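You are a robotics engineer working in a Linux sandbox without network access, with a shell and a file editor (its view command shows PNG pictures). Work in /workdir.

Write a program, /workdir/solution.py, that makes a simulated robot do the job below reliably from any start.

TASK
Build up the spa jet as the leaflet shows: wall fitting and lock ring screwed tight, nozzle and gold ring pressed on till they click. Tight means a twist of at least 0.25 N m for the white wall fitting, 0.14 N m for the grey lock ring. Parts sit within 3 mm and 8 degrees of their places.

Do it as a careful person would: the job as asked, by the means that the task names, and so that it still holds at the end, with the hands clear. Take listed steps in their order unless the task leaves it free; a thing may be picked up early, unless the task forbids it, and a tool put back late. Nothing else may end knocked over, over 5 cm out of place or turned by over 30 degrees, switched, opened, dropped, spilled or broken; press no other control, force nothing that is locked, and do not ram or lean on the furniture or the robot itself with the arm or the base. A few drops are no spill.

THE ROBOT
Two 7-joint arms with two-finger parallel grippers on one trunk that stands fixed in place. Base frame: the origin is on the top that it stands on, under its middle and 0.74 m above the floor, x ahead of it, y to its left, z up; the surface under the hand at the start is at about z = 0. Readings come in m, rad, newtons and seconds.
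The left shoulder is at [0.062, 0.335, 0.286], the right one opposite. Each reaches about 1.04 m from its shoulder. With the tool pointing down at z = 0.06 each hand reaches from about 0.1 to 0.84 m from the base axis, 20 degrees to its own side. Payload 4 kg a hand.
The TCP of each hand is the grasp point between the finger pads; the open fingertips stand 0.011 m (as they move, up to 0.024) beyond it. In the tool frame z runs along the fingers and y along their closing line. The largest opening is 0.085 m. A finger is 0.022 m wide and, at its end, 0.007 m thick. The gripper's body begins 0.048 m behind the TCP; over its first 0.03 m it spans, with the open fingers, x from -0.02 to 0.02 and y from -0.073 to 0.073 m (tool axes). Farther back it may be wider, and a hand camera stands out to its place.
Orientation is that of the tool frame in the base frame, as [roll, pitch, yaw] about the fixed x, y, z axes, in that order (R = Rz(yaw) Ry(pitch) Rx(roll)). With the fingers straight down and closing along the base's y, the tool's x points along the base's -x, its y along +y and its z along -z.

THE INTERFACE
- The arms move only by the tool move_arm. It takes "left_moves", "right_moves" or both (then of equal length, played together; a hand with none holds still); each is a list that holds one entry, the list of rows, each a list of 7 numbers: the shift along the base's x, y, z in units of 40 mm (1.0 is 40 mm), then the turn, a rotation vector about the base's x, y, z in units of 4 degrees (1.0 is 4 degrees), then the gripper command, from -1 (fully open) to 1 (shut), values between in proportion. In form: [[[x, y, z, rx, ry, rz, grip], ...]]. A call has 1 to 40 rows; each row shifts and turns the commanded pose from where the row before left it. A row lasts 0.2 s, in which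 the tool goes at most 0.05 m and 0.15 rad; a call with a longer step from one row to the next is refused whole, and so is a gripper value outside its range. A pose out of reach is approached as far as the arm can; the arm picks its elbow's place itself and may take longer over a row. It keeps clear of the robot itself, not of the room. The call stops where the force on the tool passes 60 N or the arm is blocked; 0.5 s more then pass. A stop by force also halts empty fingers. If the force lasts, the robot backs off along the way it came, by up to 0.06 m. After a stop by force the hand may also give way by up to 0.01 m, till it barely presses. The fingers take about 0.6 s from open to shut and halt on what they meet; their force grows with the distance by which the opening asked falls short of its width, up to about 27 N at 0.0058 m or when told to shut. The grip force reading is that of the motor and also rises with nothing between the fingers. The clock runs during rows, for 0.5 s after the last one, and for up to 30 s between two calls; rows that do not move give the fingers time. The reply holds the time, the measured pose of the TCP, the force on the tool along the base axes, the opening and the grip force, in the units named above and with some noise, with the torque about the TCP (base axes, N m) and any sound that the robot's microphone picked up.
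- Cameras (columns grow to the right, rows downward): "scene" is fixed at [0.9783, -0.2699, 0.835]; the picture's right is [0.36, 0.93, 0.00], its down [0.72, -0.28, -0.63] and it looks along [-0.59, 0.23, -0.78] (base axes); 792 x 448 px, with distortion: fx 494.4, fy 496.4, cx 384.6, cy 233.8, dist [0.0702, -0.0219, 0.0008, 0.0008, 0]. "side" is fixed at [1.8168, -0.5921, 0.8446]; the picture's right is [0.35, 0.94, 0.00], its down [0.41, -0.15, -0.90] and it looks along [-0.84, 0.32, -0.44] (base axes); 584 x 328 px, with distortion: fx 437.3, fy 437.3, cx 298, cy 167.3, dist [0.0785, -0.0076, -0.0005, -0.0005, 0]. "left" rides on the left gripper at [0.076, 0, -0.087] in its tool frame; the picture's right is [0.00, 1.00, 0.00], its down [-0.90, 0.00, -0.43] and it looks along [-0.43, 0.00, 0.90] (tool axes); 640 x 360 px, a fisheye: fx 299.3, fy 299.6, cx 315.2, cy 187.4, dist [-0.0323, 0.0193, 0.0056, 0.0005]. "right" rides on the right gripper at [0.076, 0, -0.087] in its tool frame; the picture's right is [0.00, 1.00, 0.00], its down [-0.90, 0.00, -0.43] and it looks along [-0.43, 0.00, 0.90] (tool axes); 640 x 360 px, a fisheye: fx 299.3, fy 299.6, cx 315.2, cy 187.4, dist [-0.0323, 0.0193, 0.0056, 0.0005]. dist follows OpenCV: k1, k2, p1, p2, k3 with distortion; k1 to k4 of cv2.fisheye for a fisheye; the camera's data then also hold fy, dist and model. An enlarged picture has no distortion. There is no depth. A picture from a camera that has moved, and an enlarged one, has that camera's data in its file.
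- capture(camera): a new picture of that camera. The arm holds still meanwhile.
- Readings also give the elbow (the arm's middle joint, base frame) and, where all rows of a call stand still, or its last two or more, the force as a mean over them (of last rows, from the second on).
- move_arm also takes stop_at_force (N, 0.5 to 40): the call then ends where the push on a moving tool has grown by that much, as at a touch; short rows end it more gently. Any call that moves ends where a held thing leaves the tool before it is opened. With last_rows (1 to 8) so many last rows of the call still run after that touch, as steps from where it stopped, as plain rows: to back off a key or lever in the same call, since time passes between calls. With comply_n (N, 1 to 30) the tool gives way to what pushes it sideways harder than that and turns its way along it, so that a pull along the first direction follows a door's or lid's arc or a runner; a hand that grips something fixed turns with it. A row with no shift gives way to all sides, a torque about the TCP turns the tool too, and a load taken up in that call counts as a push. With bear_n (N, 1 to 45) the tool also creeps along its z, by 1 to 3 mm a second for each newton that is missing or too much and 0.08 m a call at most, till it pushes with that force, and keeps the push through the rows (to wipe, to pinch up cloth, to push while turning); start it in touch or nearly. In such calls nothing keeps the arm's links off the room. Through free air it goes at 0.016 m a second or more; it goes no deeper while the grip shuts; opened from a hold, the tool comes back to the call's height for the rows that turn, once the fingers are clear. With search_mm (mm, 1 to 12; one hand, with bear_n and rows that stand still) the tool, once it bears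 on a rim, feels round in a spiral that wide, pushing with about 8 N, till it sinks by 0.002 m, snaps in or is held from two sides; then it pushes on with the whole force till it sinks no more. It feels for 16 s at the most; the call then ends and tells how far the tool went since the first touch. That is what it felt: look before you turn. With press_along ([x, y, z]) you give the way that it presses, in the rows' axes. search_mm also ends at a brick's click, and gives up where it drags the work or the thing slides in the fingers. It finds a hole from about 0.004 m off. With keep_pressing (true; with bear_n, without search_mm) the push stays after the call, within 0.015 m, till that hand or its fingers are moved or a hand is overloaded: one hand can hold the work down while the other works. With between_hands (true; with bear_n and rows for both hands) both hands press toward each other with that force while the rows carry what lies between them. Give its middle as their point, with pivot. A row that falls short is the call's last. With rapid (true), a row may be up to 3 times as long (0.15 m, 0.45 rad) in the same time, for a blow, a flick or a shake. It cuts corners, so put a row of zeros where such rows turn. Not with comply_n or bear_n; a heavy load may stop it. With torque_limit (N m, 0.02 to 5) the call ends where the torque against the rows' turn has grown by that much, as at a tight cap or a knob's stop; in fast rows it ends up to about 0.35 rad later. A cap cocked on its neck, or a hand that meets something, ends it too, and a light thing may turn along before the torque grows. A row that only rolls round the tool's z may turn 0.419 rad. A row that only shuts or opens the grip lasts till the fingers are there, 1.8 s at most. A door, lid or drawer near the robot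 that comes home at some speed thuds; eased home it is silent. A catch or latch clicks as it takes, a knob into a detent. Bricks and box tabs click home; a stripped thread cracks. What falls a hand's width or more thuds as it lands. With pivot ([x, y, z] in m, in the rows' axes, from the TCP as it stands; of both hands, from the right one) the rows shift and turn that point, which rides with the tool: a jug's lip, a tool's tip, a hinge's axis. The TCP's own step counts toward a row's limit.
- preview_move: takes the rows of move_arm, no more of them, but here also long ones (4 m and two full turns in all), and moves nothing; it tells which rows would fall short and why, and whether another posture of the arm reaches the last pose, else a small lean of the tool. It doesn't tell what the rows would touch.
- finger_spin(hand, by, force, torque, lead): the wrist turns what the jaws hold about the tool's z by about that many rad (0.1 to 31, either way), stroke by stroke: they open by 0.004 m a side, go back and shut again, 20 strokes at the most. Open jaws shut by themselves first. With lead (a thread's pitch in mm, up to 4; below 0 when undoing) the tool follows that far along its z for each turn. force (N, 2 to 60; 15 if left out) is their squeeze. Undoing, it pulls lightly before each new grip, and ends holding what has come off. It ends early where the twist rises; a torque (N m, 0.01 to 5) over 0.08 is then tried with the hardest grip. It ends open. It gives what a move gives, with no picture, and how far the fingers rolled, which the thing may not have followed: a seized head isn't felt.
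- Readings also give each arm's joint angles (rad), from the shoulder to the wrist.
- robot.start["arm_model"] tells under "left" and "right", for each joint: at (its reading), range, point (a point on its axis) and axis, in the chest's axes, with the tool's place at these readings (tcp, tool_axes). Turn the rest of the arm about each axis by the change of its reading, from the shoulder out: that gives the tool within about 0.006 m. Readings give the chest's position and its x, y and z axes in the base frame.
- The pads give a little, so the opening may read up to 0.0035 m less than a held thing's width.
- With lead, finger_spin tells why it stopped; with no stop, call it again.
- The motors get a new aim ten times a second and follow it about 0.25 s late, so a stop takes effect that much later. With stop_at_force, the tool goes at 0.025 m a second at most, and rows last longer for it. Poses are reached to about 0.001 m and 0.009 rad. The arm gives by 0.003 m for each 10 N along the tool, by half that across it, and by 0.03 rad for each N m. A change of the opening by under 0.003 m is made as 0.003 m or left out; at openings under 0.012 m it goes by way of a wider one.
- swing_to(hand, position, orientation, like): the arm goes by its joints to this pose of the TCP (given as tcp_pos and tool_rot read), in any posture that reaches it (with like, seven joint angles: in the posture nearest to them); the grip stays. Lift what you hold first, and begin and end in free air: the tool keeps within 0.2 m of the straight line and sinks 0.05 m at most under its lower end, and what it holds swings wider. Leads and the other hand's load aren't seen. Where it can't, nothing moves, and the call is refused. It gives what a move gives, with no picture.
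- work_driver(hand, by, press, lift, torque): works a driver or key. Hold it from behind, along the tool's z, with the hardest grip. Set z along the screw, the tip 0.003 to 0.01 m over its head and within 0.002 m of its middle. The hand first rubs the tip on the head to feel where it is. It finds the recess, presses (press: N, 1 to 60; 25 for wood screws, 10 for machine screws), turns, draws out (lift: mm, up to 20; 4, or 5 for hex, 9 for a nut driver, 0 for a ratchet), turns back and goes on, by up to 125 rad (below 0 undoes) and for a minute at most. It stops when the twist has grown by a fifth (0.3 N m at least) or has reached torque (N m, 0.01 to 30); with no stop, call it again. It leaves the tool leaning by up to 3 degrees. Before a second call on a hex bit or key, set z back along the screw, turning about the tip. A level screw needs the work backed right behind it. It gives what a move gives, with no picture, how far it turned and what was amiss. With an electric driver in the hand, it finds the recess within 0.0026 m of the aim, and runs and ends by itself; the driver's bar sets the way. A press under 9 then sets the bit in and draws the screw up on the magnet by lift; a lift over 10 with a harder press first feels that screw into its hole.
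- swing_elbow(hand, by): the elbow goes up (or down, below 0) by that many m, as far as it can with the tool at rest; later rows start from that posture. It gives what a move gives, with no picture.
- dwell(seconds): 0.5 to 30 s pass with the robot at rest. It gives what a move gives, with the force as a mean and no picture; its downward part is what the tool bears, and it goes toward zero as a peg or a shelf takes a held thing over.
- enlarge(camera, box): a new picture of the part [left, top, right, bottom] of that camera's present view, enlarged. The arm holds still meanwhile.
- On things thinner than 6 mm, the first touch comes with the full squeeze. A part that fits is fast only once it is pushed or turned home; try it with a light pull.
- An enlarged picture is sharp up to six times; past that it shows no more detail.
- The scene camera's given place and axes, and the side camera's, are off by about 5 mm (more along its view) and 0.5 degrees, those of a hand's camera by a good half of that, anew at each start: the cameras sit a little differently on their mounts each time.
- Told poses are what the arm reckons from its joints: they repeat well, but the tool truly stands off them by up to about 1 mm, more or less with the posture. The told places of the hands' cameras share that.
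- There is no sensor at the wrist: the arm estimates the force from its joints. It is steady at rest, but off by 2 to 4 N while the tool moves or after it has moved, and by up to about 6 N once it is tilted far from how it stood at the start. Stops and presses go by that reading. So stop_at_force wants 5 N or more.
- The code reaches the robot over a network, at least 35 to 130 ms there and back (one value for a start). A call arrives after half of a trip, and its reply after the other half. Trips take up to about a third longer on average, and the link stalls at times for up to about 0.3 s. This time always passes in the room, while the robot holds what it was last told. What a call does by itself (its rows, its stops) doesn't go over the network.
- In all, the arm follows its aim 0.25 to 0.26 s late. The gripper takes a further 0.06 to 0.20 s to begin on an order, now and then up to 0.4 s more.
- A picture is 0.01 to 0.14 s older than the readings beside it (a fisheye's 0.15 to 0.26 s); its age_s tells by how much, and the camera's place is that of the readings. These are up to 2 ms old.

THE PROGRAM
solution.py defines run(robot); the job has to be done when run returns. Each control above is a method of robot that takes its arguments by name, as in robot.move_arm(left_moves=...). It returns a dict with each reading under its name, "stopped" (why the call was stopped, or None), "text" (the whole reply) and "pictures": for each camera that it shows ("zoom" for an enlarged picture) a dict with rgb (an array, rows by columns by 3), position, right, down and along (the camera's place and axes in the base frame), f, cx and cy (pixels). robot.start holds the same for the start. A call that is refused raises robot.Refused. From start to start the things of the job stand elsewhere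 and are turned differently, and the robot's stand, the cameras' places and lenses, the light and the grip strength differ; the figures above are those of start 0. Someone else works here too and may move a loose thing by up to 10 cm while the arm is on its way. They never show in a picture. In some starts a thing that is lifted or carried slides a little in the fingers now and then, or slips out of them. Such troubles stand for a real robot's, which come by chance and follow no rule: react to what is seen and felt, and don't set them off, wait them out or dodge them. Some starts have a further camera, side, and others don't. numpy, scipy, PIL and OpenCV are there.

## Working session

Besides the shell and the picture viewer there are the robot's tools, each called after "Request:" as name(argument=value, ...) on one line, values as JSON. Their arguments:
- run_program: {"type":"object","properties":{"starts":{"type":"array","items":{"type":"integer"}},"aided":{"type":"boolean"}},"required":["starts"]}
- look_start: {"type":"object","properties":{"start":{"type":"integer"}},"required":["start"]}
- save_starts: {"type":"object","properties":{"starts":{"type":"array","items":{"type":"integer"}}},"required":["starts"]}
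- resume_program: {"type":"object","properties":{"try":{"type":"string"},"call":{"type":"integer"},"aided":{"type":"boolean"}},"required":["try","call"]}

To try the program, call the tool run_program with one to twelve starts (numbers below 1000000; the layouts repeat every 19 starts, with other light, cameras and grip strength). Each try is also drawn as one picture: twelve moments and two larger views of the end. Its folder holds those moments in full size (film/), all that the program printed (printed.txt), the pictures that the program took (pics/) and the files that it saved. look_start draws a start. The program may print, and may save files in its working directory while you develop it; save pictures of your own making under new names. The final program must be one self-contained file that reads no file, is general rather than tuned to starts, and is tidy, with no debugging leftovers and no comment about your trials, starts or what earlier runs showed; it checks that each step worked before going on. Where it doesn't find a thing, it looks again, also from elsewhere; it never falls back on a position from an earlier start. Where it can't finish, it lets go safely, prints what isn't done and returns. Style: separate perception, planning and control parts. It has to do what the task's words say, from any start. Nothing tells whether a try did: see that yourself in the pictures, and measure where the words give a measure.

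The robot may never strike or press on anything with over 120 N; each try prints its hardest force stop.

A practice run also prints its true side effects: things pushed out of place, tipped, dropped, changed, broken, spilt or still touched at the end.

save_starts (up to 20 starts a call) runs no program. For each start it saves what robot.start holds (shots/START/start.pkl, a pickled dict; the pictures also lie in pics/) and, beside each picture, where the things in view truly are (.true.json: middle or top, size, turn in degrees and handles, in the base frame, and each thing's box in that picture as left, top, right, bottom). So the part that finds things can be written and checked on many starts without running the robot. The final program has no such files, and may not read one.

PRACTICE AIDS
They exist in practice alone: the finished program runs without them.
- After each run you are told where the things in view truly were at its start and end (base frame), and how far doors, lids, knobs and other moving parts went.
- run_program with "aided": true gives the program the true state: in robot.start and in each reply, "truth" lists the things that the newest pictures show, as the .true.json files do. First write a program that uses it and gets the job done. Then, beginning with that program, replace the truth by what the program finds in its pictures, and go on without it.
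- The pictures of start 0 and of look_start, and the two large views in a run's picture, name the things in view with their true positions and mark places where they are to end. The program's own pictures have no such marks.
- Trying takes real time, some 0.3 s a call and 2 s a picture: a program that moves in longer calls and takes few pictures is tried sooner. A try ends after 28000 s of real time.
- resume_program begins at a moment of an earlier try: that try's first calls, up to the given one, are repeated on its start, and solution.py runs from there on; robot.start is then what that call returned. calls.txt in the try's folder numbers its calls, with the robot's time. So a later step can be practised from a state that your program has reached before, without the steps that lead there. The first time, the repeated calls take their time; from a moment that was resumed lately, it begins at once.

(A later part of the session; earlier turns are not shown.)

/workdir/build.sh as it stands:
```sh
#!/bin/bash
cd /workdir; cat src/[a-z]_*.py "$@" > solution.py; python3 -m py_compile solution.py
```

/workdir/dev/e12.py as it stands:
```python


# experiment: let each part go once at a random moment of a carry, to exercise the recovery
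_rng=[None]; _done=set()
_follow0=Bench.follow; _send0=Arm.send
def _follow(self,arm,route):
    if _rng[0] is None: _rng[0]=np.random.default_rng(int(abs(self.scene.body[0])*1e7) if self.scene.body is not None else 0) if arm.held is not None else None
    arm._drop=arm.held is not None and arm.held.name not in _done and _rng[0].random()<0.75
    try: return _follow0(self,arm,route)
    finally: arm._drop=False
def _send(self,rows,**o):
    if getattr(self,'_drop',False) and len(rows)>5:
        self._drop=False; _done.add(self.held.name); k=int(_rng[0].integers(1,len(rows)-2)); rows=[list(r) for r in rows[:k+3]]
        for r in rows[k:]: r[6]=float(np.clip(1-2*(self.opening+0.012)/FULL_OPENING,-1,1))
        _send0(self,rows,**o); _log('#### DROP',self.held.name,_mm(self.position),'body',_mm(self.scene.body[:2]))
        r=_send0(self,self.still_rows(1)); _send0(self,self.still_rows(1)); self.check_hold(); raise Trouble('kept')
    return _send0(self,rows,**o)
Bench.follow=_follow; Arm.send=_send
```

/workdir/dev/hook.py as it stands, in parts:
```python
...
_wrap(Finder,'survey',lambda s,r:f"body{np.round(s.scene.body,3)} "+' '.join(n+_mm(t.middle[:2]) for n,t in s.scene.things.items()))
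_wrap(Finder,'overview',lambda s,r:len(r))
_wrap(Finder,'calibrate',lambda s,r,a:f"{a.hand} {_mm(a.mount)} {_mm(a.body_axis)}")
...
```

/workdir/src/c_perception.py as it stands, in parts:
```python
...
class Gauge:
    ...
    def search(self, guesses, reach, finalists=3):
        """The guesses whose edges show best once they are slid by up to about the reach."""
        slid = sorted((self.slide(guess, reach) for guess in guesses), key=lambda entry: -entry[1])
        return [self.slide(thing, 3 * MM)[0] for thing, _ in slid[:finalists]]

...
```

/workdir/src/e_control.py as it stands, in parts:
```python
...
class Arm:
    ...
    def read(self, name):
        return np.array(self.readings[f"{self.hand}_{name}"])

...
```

Request:
run_program(starts=[101,102,103,104,105,106], aided=true)

```text
start 101: the program ran to its end; ended at 165 s after 79 calls; force stops 0; side effects: none; picture: runs/039_start101/film.png
truly, at the start (base frame, m): black gasket middle [0.293, 0.298, 0.011], turned -114.0 degrees; red ball seat middle [0.376, -0.085, 0.009], turned -76.0 degrees; silver eyeball middle [0.154, 0.29, 0.021], turned 2.0 degrees; blue nozzle middle [0.383, -0.015, 0.009], turned -141.0 degrees; white wall fitting middle [0.394, 0.097, 0.018], turned 153.0 degrees; grey lock ring middle [0.166, -0.004, 0.015], turned 144.0 degrees; gold face ring middle [0.252, -0.339, 0.009], turned 2.0 degrees; spa jet leaflet middle [0.585, 0.031, 0.133], turned -79.0 degrees; gasket rest middle [0.293, 0.298, 0.004], turned -114.0 degrees; jet parts block middle [0.284, 0.19, 0.008], turned -90.0 degrees
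truly, at the end (base frame, m): black gasket middle [0.293, 0.298, 0.011], turned -114.0 degrees; red ball seat middle [0.376, -0.085, 0.009], turned -76.0 degrees; silver eyeball middle [0.154, 0.29, 0.021], turned 2.0 degrees; blue nozzle middle [0.418, 0.233, 0.008], turned -145.0 degrees; white wall fitting middle [0.394, 0.097, 0.018], turned 153.0 degrees; grey lock ring middle [0.166, -0.004, 0.015], turned 144.0 degrees; gold face ring middle [0.252, -0.339, 0.009], turned 2.0 degrees; gasket rest middle [0.293, 0.298, 0.004], turned -114.0 degrees; jet parts block middle [0.284, 0.19, 0.008], turned -90.0 degrees; spa jet leaflet middle [0.585, 0.031, 0.133], turned -79.0 degrees
CRASH

start 102: the program ran to its end; ended at 87 s after 44 calls; force stops 0; side effects: none; picture: runs/039_start102/film.png
truly, at the start (base frame, m): black gasket middle [0.188, 0.25, 0.011], turned -96.0 degrees; red ball seat middle [0.417, -0.184, 0.009], turned -149.0 degrees; silver eyeball middle [0.232, 0.022, 0.021], turned -128.0 degrees; blue nozzle middle [0.409, 0.209, 0.009], turned -102.0 degrees; white wall fitting middle [0.589, 0.252, 0.018], turned 167.0 degrees; grey lock ring middle [0.452, 0.019, 0.015], turned 127.0 degrees; gold face ring middle [0.187, -0.216, 0.009], turned 126.0 degrees; spa jet leaflet middle [0.628, -0.106, 0.133], turned -92.0 degrees; jet parts block middle [0.334, 0.14, 0.008], turned -90.0 degrees; gasket rest middle [0.188, 0.25, 0.004], turned -96.0 degrees
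truly, at the end (base frame, m): black gasket middle [0.188, 0.25, 0.011], turned -96.0 degrees; red ball seat middle [0.417, -0.184, 0.009], turned -149.0 degrees; silver eyeball middle [0.232, 0.022, 0.021], turned -128.0 degrees; blue nozzle middle [0.441, 0.303, 0.008], turned -7.0 degrees; white wall fitting middle [0.589, 0.252, 0.018], turned 167.0 degrees; grey lock ring middle [0.452, 0.019, 0.015], turned 127.0 degrees; gold face ring middle [0.187, -0.216, 0.009], turned 126.0 degrees; jet parts block middle [0.334, 0.14, 0.008], turned -90.0 degrees; gasket rest middle [0.188, 0.25, 0.004], turned -96.0 degrees; spa jet leaflet middle [0.628, -0.106, 0.133], turned -92.0 degrees
CRASH

start 103: the program ran to its end; ended at 88 s after 41 calls; force stops 0; side effects: none; picture: runs/039_start103/film.png
truly, at the start (base frame, m): black gasket middle [0.219, 0.198, 0.011], turned -117.0 degrees; red ball seat middle [0.418, -0.084, 0.009], turned -172.0 degrees; silver eyeball middle [0.386, 0.051, 0.021], turned 7.0 degrees; blue nozzle middle [0.377, -0.216, 0.009], turned -151.0 degrees; white wall fitting middle [0.438, 0.227, 0.018], turned -151.0 degrees; grey lock ring middle [0.347, -0.322, 0.015], turned 88.0 degrees; gold face ring middle [0.211, -0.257, 0.009], turned 93.0 degrees; spa jet leaflet middle [0.582, -0.115, 0.133], turned -82.0 degrees; jet parts block middle [0.284, 0.09, 0.008], turned -90.0 degrees; gasket rest middle [0.219, 0.198, 0.004], turned -117.0 degrees
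truly, at the end (base frame, m): black gasket middle [0.219, 0.198, 0.011], turned -117.0 degrees; red ball seat middle [0.418, -0.084, 0.009], turned -172.0 degrees; silver eyeball middle [0.386, 0.051, 0.021], turned 7.0 degrees; blue nozzle middle [0.393, -0.246, 0.008], turned -49.0 degrees; white wall fitting middle [0.438, 0.227, 0.018], turned -151.0 degrees; grey lock ring middle [0.347, -0.322, 0.015], turned 88.0 degrees; gold face ring middle [0.211, -0.257, 0.009], turned 93.0 degrees; spa jet leaflet middle [0.582, -0.115, 0.133], turned -82.0 degrees; jet parts block middle [0.284, 0.09, 0.008], turned -90.0 degrees
CRASH

start 104: the program ran to its end; ended at 132 s after 72 calls; force stops 0; side effects: none; picture: runs/039_start104/film.png
truly, at the start (base frame, m): black gasket middle [0.157, -0.123, 0.011], turned 23.0 degrees; red ball seat middle [0.825, -0.123, 0.009], turned 10.0 degrees; silver eyeball middle [0.229, -0.12, 0.012], turned -109.0 degrees; blue nozzle middle [0.332, -0.017, 0.009], turned 160.0 degrees; white wall fitting middle [0.326, -0.161, 0.018], turned -47.0 degrees; grey lock ring middle [0.522, -0.189, 0.015], turned -79.0 degrees; gold face ring middle [0.681, -0.073, 0.009], turned 143.0 degrees; spa jet leaflet middle [0.414, 0.239, 0.133], turned 5.0 degrees; jet parts block middle [0.26, -0.016, 0.008], turned 0.0 degrees
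truly, at the end (base frame, m): black gasket middle [0.157, -0.123, 0.011], turned 23.0 degrees; red ball seat middle [0.825, -0.123, 0.009], turned 10.0 degrees; silver eyeball middle [0.229, -0.12, 0.012], turned -109.0 degrees; blue nozzle middle [0.443, -0.08, 0.017], turned -57.0 degrees; white wall fitting middle [0.326, -0.161, 0.018], turned -47.0 degrees; grey lock ring middle [0.522, -0.189, 0.015], turned -79.0 degrees; gold face ring middle [0.681, -0.073, 0.009], turned 143.0 degrees; jet parts block middle [0.26, -0.016, 0.008], turned 0.0 degrees; spa jet leaflet middle [0.414, 0.239, 0.133], turned 5.0 degrees; gasket rest middle [0.157, -0.123, 0.004], turned 23.0 degrees
CRASH

start 105: the program ran to its end; ended at 101 s after 49 calls; force stops 0; side effects: none; picture: runs/039_start105/film.png
truly, at the start (base frame, m): black gasket middle [0.268, 0.174, 0.011], turned -82.0 degrees; red ball seat middle [0.31, -0.324, 0.009], turned 36.0 degrees; silver eyeball middle [0.228, 0.172, 0.021], turned 76.0 degrees; blue nozzle middle [0.188, 0.118, 0.009], turned 29.0 degrees; white wall fitting middle [0.37, 0.147, 0.018], turned -58.0 degrees; grey lock ring middle [0.453, -0.218, 0.015], turned 8.0 degrees; gold face ring middle [0.211, -0.108, 0.009], turned -108.0 degrees; jet parts block middle [0.334, 0.04, 0.008], turned -90.0 degrees; spa jet leaflet middle [0.633, -0.098, 0.133], turned -97.0 degrees; gasket rest middle [0.268, 0.174, 0.004], turned -82.0 degrees
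truly, at the end (base frame, m): black gasket middle [0.268, 0.174, 0.011], turned -82.0 degrees; red ball seat middle [0.31, -0.324, 0.009], turned 36.0 degrees; silver eyeball middle [0.228, 0.172, 0.021], turned 76.0 degrees; blue nozzle middle [0.562, -0.34, 0.01], turned 120.0 degrees; white wall fitting middle [0.37, 0.147, 0.018], turned -58.0 degrees; grey lock ring middle [0.453, -0.218, 0.015], turned 8.0 degrees; gold face ring middle [0.211, -0.108, 0.009], turned -108.0 degrees; spa jet leaflet middle [0.633, -0.098, 0.133], turned -97.0 degrees
CRASH

start 106: the program ran to its end; ended at 127 s after 69 calls; force stops 0; side effects: none; picture: runs/039_start106/film.png
truly, at the start (base frame, m): black gasket middle [0.263, -0.063, 0.011], turned -3.0 degrees; red ball seat middle [0.519, 0.076, 0.009], turned 106.0 degrees; silver eyeball middle [0.395, -0.126, 0.021], turned 38.0 degrees; blue nozzle middle [0.672, -0.113, 0.009], turned -66.0 degrees; white wall fitting middle [0.48, -0.176, 0.018], turned -89.0 degrees; grey lock ring middle [0.621, -0.195, 0.015], turned 8.0 degrees; gold face ring middle [0.662, 0.073, 0.009], turned 60.0 degrees; spa jet leaflet middle [0.5, 0.251, 0.133], turned 5.0 degrees; jet parts block middle [0.41, -0.016, 0.008], turned 0.0 degrees; gasket rest middle [0.263, -0.063, 0.004], turned -3.0 degrees
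truly, at the end (base frame, m): black gasket middle [0.263, -0.063, 0.011], turned -3.0 degrees; red ball seat middle [0.519, 0.076, 0.009], turned 106.0 degrees; silver eyeball middle [0.395, -0.126, 0.021], turned 38.0 degrees; blue nozzle middle [0.367, 0.064, 0.01], turned -52.0 degrees; white wall fitting middle [0.48, -0.176, 0.018], turned -89.0 degrees; grey lock ring middle [0.621, -0.195, 0.015], turned 8.0 degrees; gold face ring middle [0.662, 0.073, 0.009], turned 60.0 degrees; jet parts block middle [0.41, -0.016, 0.008], turned 0.0 degrees; gasket rest middle [0.263, -0.063, 0.004], turned -3.0 degrees; spa jet leaflet middle [0.5, 0.251, 0.133], turned 5.0 degrees
CRASH
```

```bash
cd /workdir && tail -14 runs/039_start102/log.txt | cut -c1-200; grep -n "traceback" -c solution.py
```

```text
  87.2 #44 CRASH arm.held is None else 0.15, settle=2)
    ~~~~~~~~^^^^^^^^^^^^^^^^^^^^^^^^^^^^^^^^^^^^^^^^^^^^^^^^^^^^^^^^^^^
  File "solution.py", line 2098, in g
    try: r=f(self,*a,**k)
           ~^^^^^^^^^^^^^
  File "solution.py", line 1381, in move
    stopped = self.send(rows[first:first + 40], **options)["stopped"]
              ~~~~~~~~~^^^^^^^^^^^^^^^^^^^^^^^^^^^^^^^^^^^
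  File "solution.py", line 2168, in _send
    _send0(self,rows,**o); _log('#### DROP',self.held.name,_mm(self.position),'body',_mm(self.scene.body[:2]))
                                                                                         ^^^^^^^^^^
AttributeError: 'Arm' object has no attribute 'scene'. Did you mean: 'send'?

  87.2 #44 END
2
```

```bash
cd /workdir && sed -i "s/_mm(self.scene.body\[:2\]))$/_mm(self.body_axis[:2]))/" dev/e12.py && grep -n DROP dev/e12.py | cut -c1-200 && ./build.sh dev/hook.py dev/e12.py && cat > dev/verdict.py <<'EOF'
"""python3 dev/verdict.py RUNNO: per run: setbacks and drops"""
import sys,glob,re
for d in sorted(glob.glob(f'/workdir/runs/{sys.argv[1]}_*')):
    out=[]
    for l in open(d+'/log.txt'):
        if '=======' in l: out.append('|'+l.split()[-1][:3])
        elif 'DROP' in l: out.append('DROP')
        elif '!!' in l and 'slipped' in l: out.append('slip')
        elif '!!' in l: out.append('['+l.split()[1]+' '+' '.join(l.split()[5:]).replace('the ','')[:38]+']')
        elif 'overview' in l: out.append('ov')
        elif 'CRASH' in l: out.append('CRASH')
    print(d.split('/')[-1],' '.join(out[1:]))
EOF
```

```text
15:        _send0(self,rows,**o); _log('#### DROP',self.held.name,_mm(self.position),'body',_mm(self.body_axis[:2]))
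```

Request:
run_program(starts=[101,102,103,104,105,106], aided=true)

```text
start 101: the program ran to its end; ended at 986 s after 430 calls; force stops 0; side effects: none; picture: runs/040_start101/film.png
truly, at the start (base frame, m): black gasket middle [0.293, 0.298, 0.011], turned -114.0 degrees; red ball seat middle [0.376, -0.085, 0.009], turned -76.0 degrees; silver eyeball middle [0.154, 0.29, 0.021], turned 2.0 degrees; blue nozzle middle [0.383, -0.015, 0.009], turned -141.0 degrees; white wall fitting middle [0.394, 0.097, 0.018], turned 153.0 degrees; grey lock ring middle [0.166, -0.004, 0.015], turned 144.0 degrees; gold face ring middle [0.252, -0.339, 0.009], turned 2.0 degrees; spa jet leaflet middle [0.585, 0.031, 0.133], turned -79.0 degrees; gasket rest middle [0.293, 0.298, 0.004], turned -114.0 degrees; jet parts block middle [0.284, 0.19, 0.008], turned -90.0 degrees
truly, at the end (base frame, m): black gasket middle [0.284, 0.0, 0.087], turned 74.0 degrees; red ball seat middle [0.284, 0.0, 0.104], turned -76.0 degrees; silver eyeball middle [0.25, 0.139, 0.012], turned -109.0 degrees; blue nozzle middle [0.284, 0.0, 0.073], turned -48.0 degrees; white wall fitting middle [0.284, 0.0, 0.091], turned -52.0 degrees; grey lock ring middle [0.166, -0.004, 0.015], turned 144.0 degrees; gold face ring middle [0.252, -0.339, 0.009], turned 2.0 degrees
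Setback: the nozzle slipped out of the fingers
Setback: the gasket slipped out of the fingers
Setback: the gasket has been moved
Setback: the fitting slipped out of the fingers
Setback: the fitting does not sit in its place
Setback: the eyeball slipped out of the fingers
Setback: the fingers can't get at the eyeball
Setback: the fingers can't get at the eyeball
Setback: the fingers can't get at the eyeball
Setback: the fingers can't get at the eyeball
Setback: the fingers can't get at the eyeball
Setback: the fingers can't get at the eyeball
Setback: the fingers can't get at the eyeball
Giving up: the fingers can't get at the eyeball
Not done: eyeball, lock, gold

start 102: the program ran to its end; ended at 1196 s after 545 calls; force stops 0; side effects: none; picture: runs/040_start102/film.png
truly, at the start (base frame, m): black gasket middle [0.188, 0.25, 0.011], turned -96.0 degrees; red ball seat middle [0.417, -0.184, 0.009], turned -149.0 degrees; silver eyeball middle [0.232, 0.022, 0.021], turned -128.0 degrees; blue nozzle middle [0.409, 0.209, 0.009], turned -102.0 degrees; white wall fitting middle [0.589, 0.252, 0.018], turned 167.0 degrees; grey lock ring middle [0.452, 0.019, 0.015], turned 127.0 degrees; gold face ring middle [0.187, -0.216, 0.009], turned 126.0 degrees; spa jet leaflet middle [0.628, -0.106, 0.133], turned -92.0 degrees; jet parts block middle [0.334, 0.14, 0.008], turned -90.0 degrees; gasket rest middle [0.188, 0.25, 0.004], turned -96.0 degrees
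truly, at the end (base frame, m): black gasket middle [0.334, -0.05, 0.087], turned -103.0 degrees; red ball seat middle [0.334, -0.05, 0.104], turned -157.0 degrees; silver eyeball middle [0.302, -0.028, 0.033], turned -109.0 degrees; blue nozzle middle [0.334, -0.05, 0.073], turned 108.0 degrees; white wall fitting middle [0.334, -0.05, 0.091], turned 160.0 degrees; grey lock ring middle [0.452, 0.017, 0.015], turned 128.0 degrees; gold face ring middle [0.187, -0.216, 0.009], turned 126.0 degrees
Setback: the nozzle slipped out of the fingers
Setback: the fitting has been moved
Setback: the fitting slipped out of the fingers
Setback: the seat slipped out of the fingers
Setback: the seat has been moved
Setback: the eyeball slipped out of the fingers
Giving up: the eyeball is not to be found
Not done: eyeball, lock, gold

start 103: the program ran to its end; ended at 413 s after 202 calls; force stops 0; side effects: none; picture: runs/040_start103/film.png
truly, at the start (base frame, m): black gasket middle [0.219, 0.198, 0.011], turned -117.0 degrees; red ball seat middle [0.418, -0.084, 0.009], turned -172.0 degrees; silver eyeball middle [0.386, 0.051, 0.021], turned 7.0 degrees; blue nozzle middle [0.377, -0.216, 0.009], turned -151.0 degrees; white wall fitting middle [0.438, 0.227, 0.018], turned -151.0 degrees; grey lock ring middle [0.347, -0.322, 0.015], turned 88.0 degrees; gold face ring middle [0.211, -0.257, 0.009], turned 93.0 degrees; spa jet leaflet middle [0.582, -0.115, 0.133], turned -82.0 degrees; jet parts block middle [0.284, 0.09, 0.008], turned -90.0 degrees; gasket rest middle [0.219, 0.198, 0.004], turned -117.0 degrees
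truly, at the end (base frame, m): black gasket middle [0.243, 0.03, 0.003], turned -174.0 degrees; red ball seat middle [0.418, -0.084, 0.009], turned -172.0 degrees; silver eyeball middle [0.386, 0.051, 0.021], turned 7.0 degrees; blue nozzle middle [0.284, -0.1, 0.072], turned 112.0 degrees; white wall fitting middle [0.438, 0.227, 0.018], turned -151.0 degrees; grey lock ring middle [0.347, -0.322, 0.015], turned 88.0 degrees; gold face ring middle [0.211, -0.257, 0.009], turned 93.0 degrees
Setback: the nozzle slipped out of the fingers
Setback: the gasket slipped out of the fingers
Setback: the fingers can't get at the gasket
Setback: the fingers can't get at the gasket
Setback: the fingers can't get at the gasket
Setback: the fingers can't get at the gasket
Setback: the fingers can't get at the gasket
Setback: the fingers can't get at the gasket
Setback: the fingers can't get at the gasket
Giving up: the fingers can't get at the gasket
Not done: gasket, fitting, seat, eyeball, lock, gold

start 104: the program ran to its end; ended at 950 s after 448 calls; force stops 0; side effects: none; picture: runs/040_start104/film.png
truly, at the start (base frame, m): black gasket middle [0.157, -0.123, 0.011], turned 23.0 degrees; red ball seat middle [0.825, -0.123, 0.009], turned 10.0 degrees; silver eyeball middle [0.229, -0.12, 0.012], turned -109.0 degrees; blue nozzle middle [0.332, -0.017, 0.009], turned 160.0 degrees; white wall fitting middle [0.326, -0.161, 0.018], turned -47.0 degrees; grey lock ring middle [0.522, -0.189, 0.015], turned -79.0 degrees; gold face ring middle [0.681, -0.073, 0.009], turned 143.0 degrees; spa jet leaflet middle [0.414, 0.239, 0.133], turned 5.0 degrees; jet parts block middle [0.26, -0.016, 0.008], turned 0.0 degrees
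truly, at the end (base frame, m): black gasket middle [0.389, -0.019, 0.032], turned -1.0 degrees; red ball seat middle [0.825, -0.123, 0.009], turned 10.0 degrees; silver eyeball middle [0.229, -0.12, 0.012], turned -109.0 degrees; blue nozzle middle [0.45, -0.016, 0.073], turned 23.0 degrees; white wall fitting middle [0.326, -0.161, 0.018], turned -47.0 degrees; grey lock ring middle [0.522, -0.189, 0.015], turned -79.0 degrees; gold face ring middle [0.681, -0.073, 0.009], turned 143.0 degrees
Setback: the nozzle slipped out of the fingers
Setback: the gasket slipped out of the fingers
Setback: the gasket has been moved
Setback: the gasket has been moved
Setback: the gasket has been moved
Setback: the gasket has been moved
Setback: the gasket has been moved
Setback: the gasket has been moved
Setback: the gasket has been moved
Giving up: the gasket has been moved
Not done: gasket, fitting, seat, eyeball, lock, gold

start 105: the program ran to its end; ended at 1395 s after 740 calls; force stops 0; side effects: none; picture: runs/040_start105/film.png
truly, at the start (base frame, m): black gasket middle [0.268, 0.174, 0.011], turned -82.0 degrees; red ball seat middle [0.31, -0.324, 0.009], turned 36.0 degrees; silver eyeball middle [0.228, 0.172, 0.021], turned 76.0 degrees; blue nozzle middle [0.188, 0.118, 0.009], turned 29.0 degrees; white wall fitting middle [0.37, 0.147, 0.018], turned -58.0 degrees; grey lock ring middle [0.453, -0.218, 0.015], turned 8.0 degrees; gold face ring middle [0.211, -0.108, 0.009], turned -108.0 degrees; jet parts block middle [0.334, 0.04, 0.008], turned -90.0 degrees; spa jet leaflet middle [0.633, -0.098, 0.133], turned -97.0 degrees; gasket rest middle [0.268, 0.174, 0.004], turned -82.0 degrees
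truly, at the end (base frame, m): black gasket middle [0.334, -0.15, 0.087], turned -106.0 degrees; red ball seat middle [0.334, -0.149, 0.104], turned -44.0 degrees; silver eyeball middle [0.334, -0.149, 0.122], turned 175.0 degrees; blue nozzle middle [0.334, -0.15, 0.072], turned 68.0 degrees; white wall fitting middle [0.334, -0.15, 0.091], turned -69.0 degrees; grey lock ring middle [0.334, -0.15, 0.112], turned 157.0 degrees; gold face ring middle [0.334, -0.15, 0.124], turned -107.0 degrees
Setback: the nozzle slipped out of the fingers
Setback: the gasket slipped out of the fingers
Setback: the fingers can't get at the gasket
Setback: the fingers can't get at the gasket
Setback: the fingers can't get at the gasket
Setback: the fingers can't get at the gasket
Setback: the fingers can't get at the gasket
Setback: the left arm fell short
Setback: the fitting slipped out of the fingers
Setback: the seat slipped out of the fingers
Setback: the seat slipped out of the fingers
Setback: the seat slipped out of the fingers
Setback: the eyeball slipped out of the fingers
Setback: the lock slipped out of the fingers
The spa jet is built up.

start 106: the program ran to its end; ended at 1052 s after 579 calls; force stops 0; side effects: none; picture: runs/040_start106/film.png
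truly, at the start (base frame, m): black gasket middle [0.263, -0.063, 0.011], turned -3.0 degrees; red ball seat middle [0.519, 0.076, 0.009], turned 106.0 degrees; silver eyeball middle [0.395, -0.126, 0.021], turned 38.0 degrees; blue nozzle middle [0.672, -0.113, 0.009], turned -66.0 degrees; white wall fitting middle [0.48, -0.176, 0.018], turned -89.0 degrees; grey lock ring middle [0.621, -0.195, 0.015], turned 8.0 degrees; gold face ring middle [0.662, 0.073, 0.009], turned 60.0 degrees; spa jet leaflet middle [0.5, 0.251, 0.133], turned 5.0 degrees; jet parts block middle [0.41, -0.016, 0.008], turned 0.0 degrees; gasket rest middle [0.263, -0.063, 0.004], turned -3.0 degrees
truly, at the end (base frame, m): black gasket middle [0.6, -0.015, 0.087], turned -4.0 degrees; red ball seat middle [0.6, -0.017, 0.104], turned -35.0 degrees; silver eyeball middle [0.6, -0.017, 0.122], turned 63.0 degrees; blue nozzle middle [0.6, -0.016, 0.072], turned 82.0 degrees; white wall fitting middle [0.6, -0.016, 0.092], turned -31.0 degrees; grey lock ring middle [0.6, -0.016, 0.112], turned 20.0 degrees; gold face ring middle [0.6, -0.016, 0.124], turned -118.0 degrees
Setback: the nozzle slipped out of the fingers
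Setback: the fitting slipped out of the fingers
Setback: the seat slipped out of the fingers
Setback: the eyeball slipped out of the fingers
Setback: the lock slipped out of the fingers
Setback: the gold slipped out of the fingers
The spa jet is built up.
```

```bash
cd /workdir && python3 dev/verdict.py 040 | cut -c1-420; grep -h DROP runs/040_*/log.txt | awk '{print $5,$6,$7,$8,$10,$11}' | tr -d '[]' | awk '{printf "%s z%.0f d%.0f; ",$1,$4,sqrt(($2-$5)^2+($3-$6)^2)}'; echo; echo natural; python3 - <<'EOF'
import glob,re,numpy as np
for d in sorted(glob.glob('/workdir/runs/0[23]*_start*')+glob.glob('/workdir/runs/040_start*')):
    try: L=open(d+'/log.txt').read().split('\n')
    except: continue
    body=None
    for i,l in enumerate(L):
        m=re.search(r'calibrate \w+ \[.*?\] \[(.*?)\]',l)
        if m: body=np.array(m[1].split(),float)[:2]
        if 'left the tool' in l and body is not None:
            p=np.array(re.search(r'p \[(.*?)\]',l)[1].split(),float)
            name=[x.split()[-1] for x in L[:i] if '======' in x]
            print(d[-11:],name[-1] if name else '', f"z{p[2]:.0f} d{np.linalg.norm(p[:2]-body):.0f}",end='; ')
EOF
```

```text
040_start101 |noz DROP slip |noz |gas DROP slip |gas ov [#149 gasket has been moved] |gas |fit DROP slip |fit ov [#244 fitting does not sit in its place] |fit |sea |eye ov DROP slip |eye [#405 fingers can't get at eyeball] |eye [#409 fingers can't get at eyeball] |eye [#413 fingers can't get at eyeball] |eye [#417 fingers can't get at eyeball] |eye [#421 fingers can't get at eyeball] |eye [#425 fingers can't get at e
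040_start102 |noz DROP slip |noz ov |gas |fit [#143 fitting has been moved] |fit DROP slip |fit |sea DROP slip |sea [#301 seat has been moved] |sea |eye DROP slip |eye ov ov ov [#541 eyeball is not to be found]
040_start103 |noz DROP slip |noz |gas DROP slip |gas ov [#177 fingers can't get at gasket] |gas [#181 fingers can't get at gasket] |gas [#185 fingers can't get at gasket] |gas [#189 fingers can't get at gasket] |gas [#193 fingers can't get at gasket] |gas [#197 fingers can't get at gasket] |gas [#201 fingers can't get at gasket]
040_start104 |noz DROP slip |noz |gas DROP slip |gas ov [#210 gasket has been moved] |gas [#219 gasket has been moved] |gas [#228 gasket has been moved] |gas [#243 gasket has been moved] |gas [#260 gasket has been moved] |gas ov [#305 gasket has been moved] |gas ov ov ov [#443 gasket has been moved]
040_start105 |noz DROP slip |noz |gas DROP slip |gas [#131 fingers can't get at gasket] |gas [#135 fingers can't get at gasket] |gas [#139 fingers can't get at gasket] |gas [#143 fingers can't get at gasket] |gas [#147 fingers can't get at gasket] |gas [#168 left arm fell short] |gas ov |fit DROP slip |fit |sea DROP slip |sea ov slip |sea slip |sea |eye DROP slip |eye ov |loc DROP slip |loc ov |gol
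040_start106 |noz DROP slip |noz |gas |fit DROP slip |fit ov |sea DROP slip |sea ov |eye DROP slip |eye |loc DROP slip |loc |gol DROP slip |gol ov
nozzle z146 d255; gasket z131 d24; fitting z140 d1; eyeball z184 d80; nozzle z157 d27; fitting z140 d156; seat z161 d79; eyeball z186 d1; nozzle z65 d376; gasket z131 d78; nozzle z69 d105; gasket z130 d24; nozzle z156 d307; gasket z132 d196; fitting z141 d266; seat z162 d1; eyeball z185 d0; lock z190 d0; nozzle z154 d266; fitting z141 d24; seat z163 d1; eyeball z186 d1; lock z191 d180; gold z183 d2; 
natural
/021_start1 nozzle z69 d152; /021_start2 seat z162 d175; /021_start2 eyeball z186 d66; /026_start1 fitting z78 d303; Traceback (most recent call last):
  File "<stdin>", line 10, in <module>
TypeError: 'NoneType' object is not subscriptable
```

```bash
cd /workdir && ls runs/040_start101/ runs/040_start101/film | head -40 | tr '\n' ' '; for s in 101 103 104; do grep -E "measure" runs/040_start$s/log.txt | tail -2 | cut -c1-140; done
```

```text
runs/040_start101/: calls.txt film film.png fits.pkl g log.txt pics printed.txt solution.py  runs/040_start101/film: 00_0s.png 01_28s.png 02_75s.png 03_109s.png 04_160s.png 05_201s.png 06_270s.png 07_336s.png 08_502s.png 09_691s.png 10_911s.png 11_986s.png  978.5 #429    measure g76/109 eyeball foot[261.1 132.4 14.9] tilt0.0 err[11.1 -6.6 23.9] ttilt103 q0.61
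 978.5 #429    measure g76/110 eyeball foot[230.7 143.9 15.8] tilt102.6 err[0.6 -0.0 -0.8] ttilt103 q0.83
 407.0 #201    measure g39/72 gasket foot[247.7 30.7 7.3] tilt0.0 err[4.7 0.7 6.8] ttilt0 q0.57
 407.0 #201    measure g39/73 gasket foot[244.2 31.6 0.0] tilt0.0 err[1.2 1.6 -0.5] ttilt0 q0.94
 928.2 #440    measure g84/172 gasket foot[268.6 49.6 28.4] tilt72.5 err[-120.3 71.0 -2.9] ttilt40 q0.72
 935.5 #443    measure g85/173 gasket foot[268.7 49.6 28.8] tilt72.3 err[-120.3 71.0 -2.4] ttilt40 q0.36
```

```bash
cd /workdir && python3 - <<'EOF'
import glob,re,numpy as np
n=0
for d in sorted(glob.glob('/workdir/runs/0[23]*_start*')):
    try: L=open(d+'/log.txt').read().split('\n')
    except: continue
    if 'DROP' in ''.join(L) or '####' in ''.join(L): continue
    body=None; n+=1; out=[]
    for i,l in enumerate(L):
        m=re.search(r'calibrate \w+ \[.*?\] \[(.*?)\]',l)
        if m: body=np.array(m[1].split(),float)[:2]
        if '!!' in l and 'slipped' in l and body is not None:
            ps=[re.search(r' p \[(.*?)\]',x) for x in L[i-2:i]]; ps=[p for p in ps if p]
            name=l.split()[6]
            nxt=[x for x in L[i:] if 'measure' in x and name in x and 'ttilt' in x]
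            land=''
            for x in nxt:
                f=np.array(re.search(r'foot\[(.*?)\]',x)[1].split(),float); e=np.array(re.search(r'err\[(.*?)\]',x)[1].split(),float)
                if np.abs(e).max()<5: land=f"->d{np.linalg.norm(f[:2]-body):.0f} t{re.search(r'ttilt(.*?) ',x)[1]}"; break
            if ps: p=np.array(ps[-1][1].split(),float); out.append(f"{name} z{p[2]:.0f} d{np.linalg.norm(p[:2]-body):.0f}{land}")
            else: out.append(name+' ?'+land)
    if out: print(d.split('/')[-1],'; '.join(out))
print(n)
EOF
python3 - <<'EOF'
import cv2,glob,numpy as np
ims=[]
for s,i in ((101,76),(103,39)):
    ims.append(cv2.resize(cv2.imread(f'/workdir/runs/040_start{s}/g/{i}.jpg'),(400,400))[::-1,::-1])
for s in (102,104):
    ps=sorted(glob.glob(f'/workdir/runs/040_start{s}/pics/*zoom*.png')); print(len(ps),ps[-1:])
import re
L=[l for l in open('/workdir/runs/040_start104/log.txt') if 'measure' in l and 'gasket' in l]
print(''.join(l[:120]+'\n' for l in L[5:16]))
EOF
```

```text
021_start1 nozzle z69 d152->d137 t98
021_start2 seat z162 d175->d202 t0; eyeball z186 d66->d124 t103
021_start6 nozzle ?->d368 t98
026_start1 fitting z78 d303->d301 t0
026_start5 nozzle z156 d210->d255 t0
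029_start12 eyeball z186 d53->d190 t103
029_start5 nozzle z156 d72->d118 t0; gold z60 d186->d177 t0
034_start17 nozzle z74 d290->d251 t90
034_start5 eyeball z185 d154->d215 t103
035_start12 fitting z141 d108->d193 t180
035_start9 seat z66 d386->d390 t0
36
110 ['/workdir/runs/040_start102/pics/594_zoom.png']
85 ['/workdir/runs/040_start104/pics/493_zoom.png']
 257.5 #157    measure g32/37 gasket foot[448.9 -16.2 79.1] tilt0.3 err[59.9 2.8 49.6] ttilt40 q0.81

 288.0 #170    measure g33/38 gasket foot[543.3 -172.6 -0.0] tilt0.0 err[154.3 -153.6 -29.5] ttilt40 q0.19

 288.0 #170    measure g33/39 gasket foot[530.4 -152.8 39.3] tilt74.4 err[142.0 -136.1 8.0] ttilt40 q0.33

 298.1 #173    measure g34/40 gasket foot[543.7 -171.2 -0.1] tilt0.0 err[154.7 -152.2 -29.6] ttilt40 q0.18

 298.1 #173    measure g34/41 gasket foot[536.6 -180.0 26.9] tilt72.9 err[149.3 -159.3 -4.4] ttilt40 q0.36

 308.4 #180    measure g35/42 gasket foot[543.7 -172.0 -0.0] tilt0.0 err[154.7 -153.0 -29.5] ttilt40 q0.19

 308.4 #180    measure g35/43 gasket foot[555.6 -167.8 41.5] tilt75.4 err[166.7 -146.4 10.1] ttilt40 q0.35

 315.8 #185    measure g36/44 gasket foot[540.0 -175.5 -0.0] tilt0.0 err[151.0 -156.5 -29.5] ttilt40 q0.19

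 315.8 #185    measure g36/45 gasket foot[536.3 -180.2 27.1] tilt73.0 err[149.0 -159.5 -4.2] ttilt40 q0.33

 325.4 #188    measure g37/46 gasket foot[545.8 -171.5 -0.0] tilt0.0 err[156.8 -152.5 -29.5] ttilt40 q0.16

 325.4 #188    measure g37/47 gasket foot[538.6 -156.5 40.2] tilt76.1 err[149.6 -139.9 8.8] ttilt40 q0.32
```

```bash
cd /workdir && grep -nE "#(20[0-9]|21[0-9]|22[0-9]) " runs/040_start104/log.txt | cut -c1-150 | head -14; echo; grep -E "#(12[0-9]|13[01]|14[7-9]|1[5-8][0-9]) " runs/040_start105/log.txt | cut -c1-170 | head -30; grep -B3 "seat slipped" runs/040_start105/log.txt | cut -c1-190 | tail -9
```

```text
97: 352.4 #201    measure g40/52 gasket foot[543.0 -172.5 -0.0] tilt0.0 err[154.0 -153.5 -29.5] ttilt40 q0.20
98: 352.4 #201    measure g40/53 gasket foot[558.8 -177.1 54.6] tilt73.8 err[167.4 -158.1 23.3] ttilt40 q0.35
99: 357.4 #202   hover right [548.8 -154.6] 0.075 yaw120 lean0
100: 357.4 #204    measure g41/54 gasket foot[544.7 -172.0 0.1] tilt0.0 err[155.7 -153.0 -29.4] ttilt40 q0.18
101: 357.4 #204    measure g41/55 gasket foot[560.3 -196.0 36.9] tilt75.1 err[169.6 -175.3 5.6] ttilt40 q0.37
102: 367.0 #205   hover right [263.5 37.5] 0.075 yaw-90 lean-0
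103: 367.0 #207    measure g42/56 gasket foot[251.9 37.3 14.9] tilt0.0 err[-137.1 56.3 -14.6] ttilt40 q0.23
104: 367.0 #207    measure g42/57 gasket foot[250.4 35.1 8.0] tilt0.0 err[-138.6 54.1 -21.5] ttilt40 q0.23
105: 367.0 #207    measure g42/58 gasket foot[249.0 32.7 0.0] tilt0.0 err[-140.0 51.7 -29.5] ttilt40 q0.21
106: 367.0 #207    measure g42/59 gasket foot[262.4 58.9 29.5] tilt71.1 err[-126.7 75.5 -1.7] ttilt40 q0.76
107: 373.2 #210    measure g43/60 gasket foot[260.7 62.8 29.3] tilt71.2 err[-128.4 79.4 -1.9] ttilt40 q0.41
108: 373.2 #210   !! confirm Trouble the gasket has been moved
109: 373.2 #210 add =========== gasket
110: 376.9 #212   hover right [262.3 56.5] 0.075 yaw-90 lean-0

 208.4 #121    measure g26/29 gasket foot[270.6 174.4 7.6] tilt0.1 err[0.6 -0.6 0.1] ttilt0 q0.93
 209.9 #122   pick right yaw195 lean0 w8.4 held[0.3 -24.8 24.8] lean_up0.2
 212.0 #123 #### DROP gasket [297.4 42.2 132.1] body [334.2 -150.3]
 213.9 #125   !! check_hold Trouble the gasket slipped out of the fingers
 213.9 #125 add =========== gasket
 217.7 #127   hover right [291.5 66.7] 0.075 yaw180 lean-0
 219.8 #129   hover right [289.0 116.7] 0.075 yaw180 lean0
 219.8 #131    measure g27/30 gasket foot[287.7 117.4 7.4] tilt0.0 err[1.7 -0.6 2.9] ttilt9 q0.51
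 219.8 #131    measure g27/31 gasket foot[285.3 117.9 0.3] tilt0.0 err[-0.7 -0.1 -4.2] ttilt9 q0.55
 219.8 #131    measure g27/32 gasket foot[286.8 117.7 4.3] tilt8.9 err[0.8 -0.7 -0.2] ttilt9 q0.93
 219.8 #131   !! pick OutOfReach the fingers can't get at the gasket
 276.7 #147    measure g31/42 gasket foot[287.7 117.4 7.4] tilt0.0 err[1.7 -0.6 2.9] ttilt9 q0.51
 276.7 #147    measure g31/43 gasket foot[285.4 118.0 0.3] tilt0.0 err[-0.6 -0.0 -4.2] ttilt9 q0.54
 276.7 #147    measure g31/44 gasket foot[286.9 117.8 4.5] tilt9.0 err[0.9 -0.6 -0.1] ttilt9 q0.94
 276.7 #147   !! pick OutOfReach the fingers can't get at the gasket
 285.0 #148 add =========== gasket
 290.8 #149   hover right [286.9 117.4] 0.075 yaw-180 lean-0
 290.8 #151    measure g32/45 gasket foot[287.6 117.5 7.4] tilt0.0 err[1.6 -0.5 2.9] ttilt9 q0.52
 290.8 #151    measure g32/46 gasket foot[285.3 118.0 0.3] tilt0.0 err[-0.7 -0.0 -4.2] ttilt9 q0.53
 290.8 #151    measure g32/47 gasket foot[286.8 117.9 4.4] tilt9.0 err[0.7 -0.5 -0.2] ttilt9 q0.92
 307.5 #155    measure g33/48 gasket foot[286.7 119.0 4.6] tilt8.8 err[0.7 0.6 0.0] ttilt9 q0.95
 311.7 #158   feel_down touch=False tips1.2
 311.7 #159    measure g34/49 gasket foot[286.8 119.0 4.5] tilt8.8 err[0.8 0.6 -0.0] ttilt9 q0.78
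 313.8 #162    measure g35/50 gasket foot[287.1 119.5 4.8] tilt8.7 err[1.0 2.2 -0.8] ttilt9 q0.54
 315.5 #163   pick left yaw85 lean42 w7.2 held[5.0 -25.6 23.4] lean_up33.4
 318.4 #165    choose1 g36/51 gasket foot[440.9 180.5 34.4] tilt1.5 err[-0.2 2.5 -1.1] ttilt2 q0.66 moved [0.0 -0.2 0.0]
 321.6 #168   !! move Trouble the left arm fell short
 325.9 #172    choose1 g37/52 gasket foot[439.7 180.0 32.8] tilt2.4 err[2.6 1.0 -10.7] ttilt36 q0.23 moved [-0.0 0.1 0.0]
 325.9 #172    choose42 g37/53 gasket foot[440.0 178.0 33.8] tilt23.6 err[2.9 -0.0 -9.9] ttilt36 q0.31 moved [0.2 -1.9 1.0]
 325.9 #172    measure g37/54 gasket foot[430.3 175.8 31.2] tilt25.1 err[-6.8 -2.2 -12.5] ttilt36 q0.38
 707.8 #364    measure g69/93 seat foot[184.6 -202.1 17.4] tilt179.8 err[-0.4 -0.1 -0.6] ttilt180 q0.98
 709.5 #365   pick left yaw60 lean-45 w31.9 held[1.5 0.3 13.3] lean_up134.9
 711.3 #366      move_arm {} p [209.9 -163.8 147.3] F [-0.1, 0.4, 2.2] w 0.0 stopped in row 5 (left hand): the held thing left the tool; the commanded pose is now the measured one {'heard': 
 712.3 #367   !! check_hold Trouble the seat slipped out of the fingers
--
 798.3 #437    measure g83/107 seat foot[440.5 180.0 -0.2] tilt0.1 err[0.5 1.0 -0.2] ttilt0 q0.97
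 800.0 #438   pick left yaw90 lean0 w30.8 held[-0.1 0.2 35.8] lean_up-0.2
 802.0 #439      move_arm {} p [411.6 91.0 162.4] F [1.3, 0.9, 2.4] w 0.0 stopped in row 8 (left hand): the held thing left the tool; the commanded pose is now the measured one {'heard': 'th
 803.0 #440   !! check_hold Trouble the seat slipped out of the fingers
```

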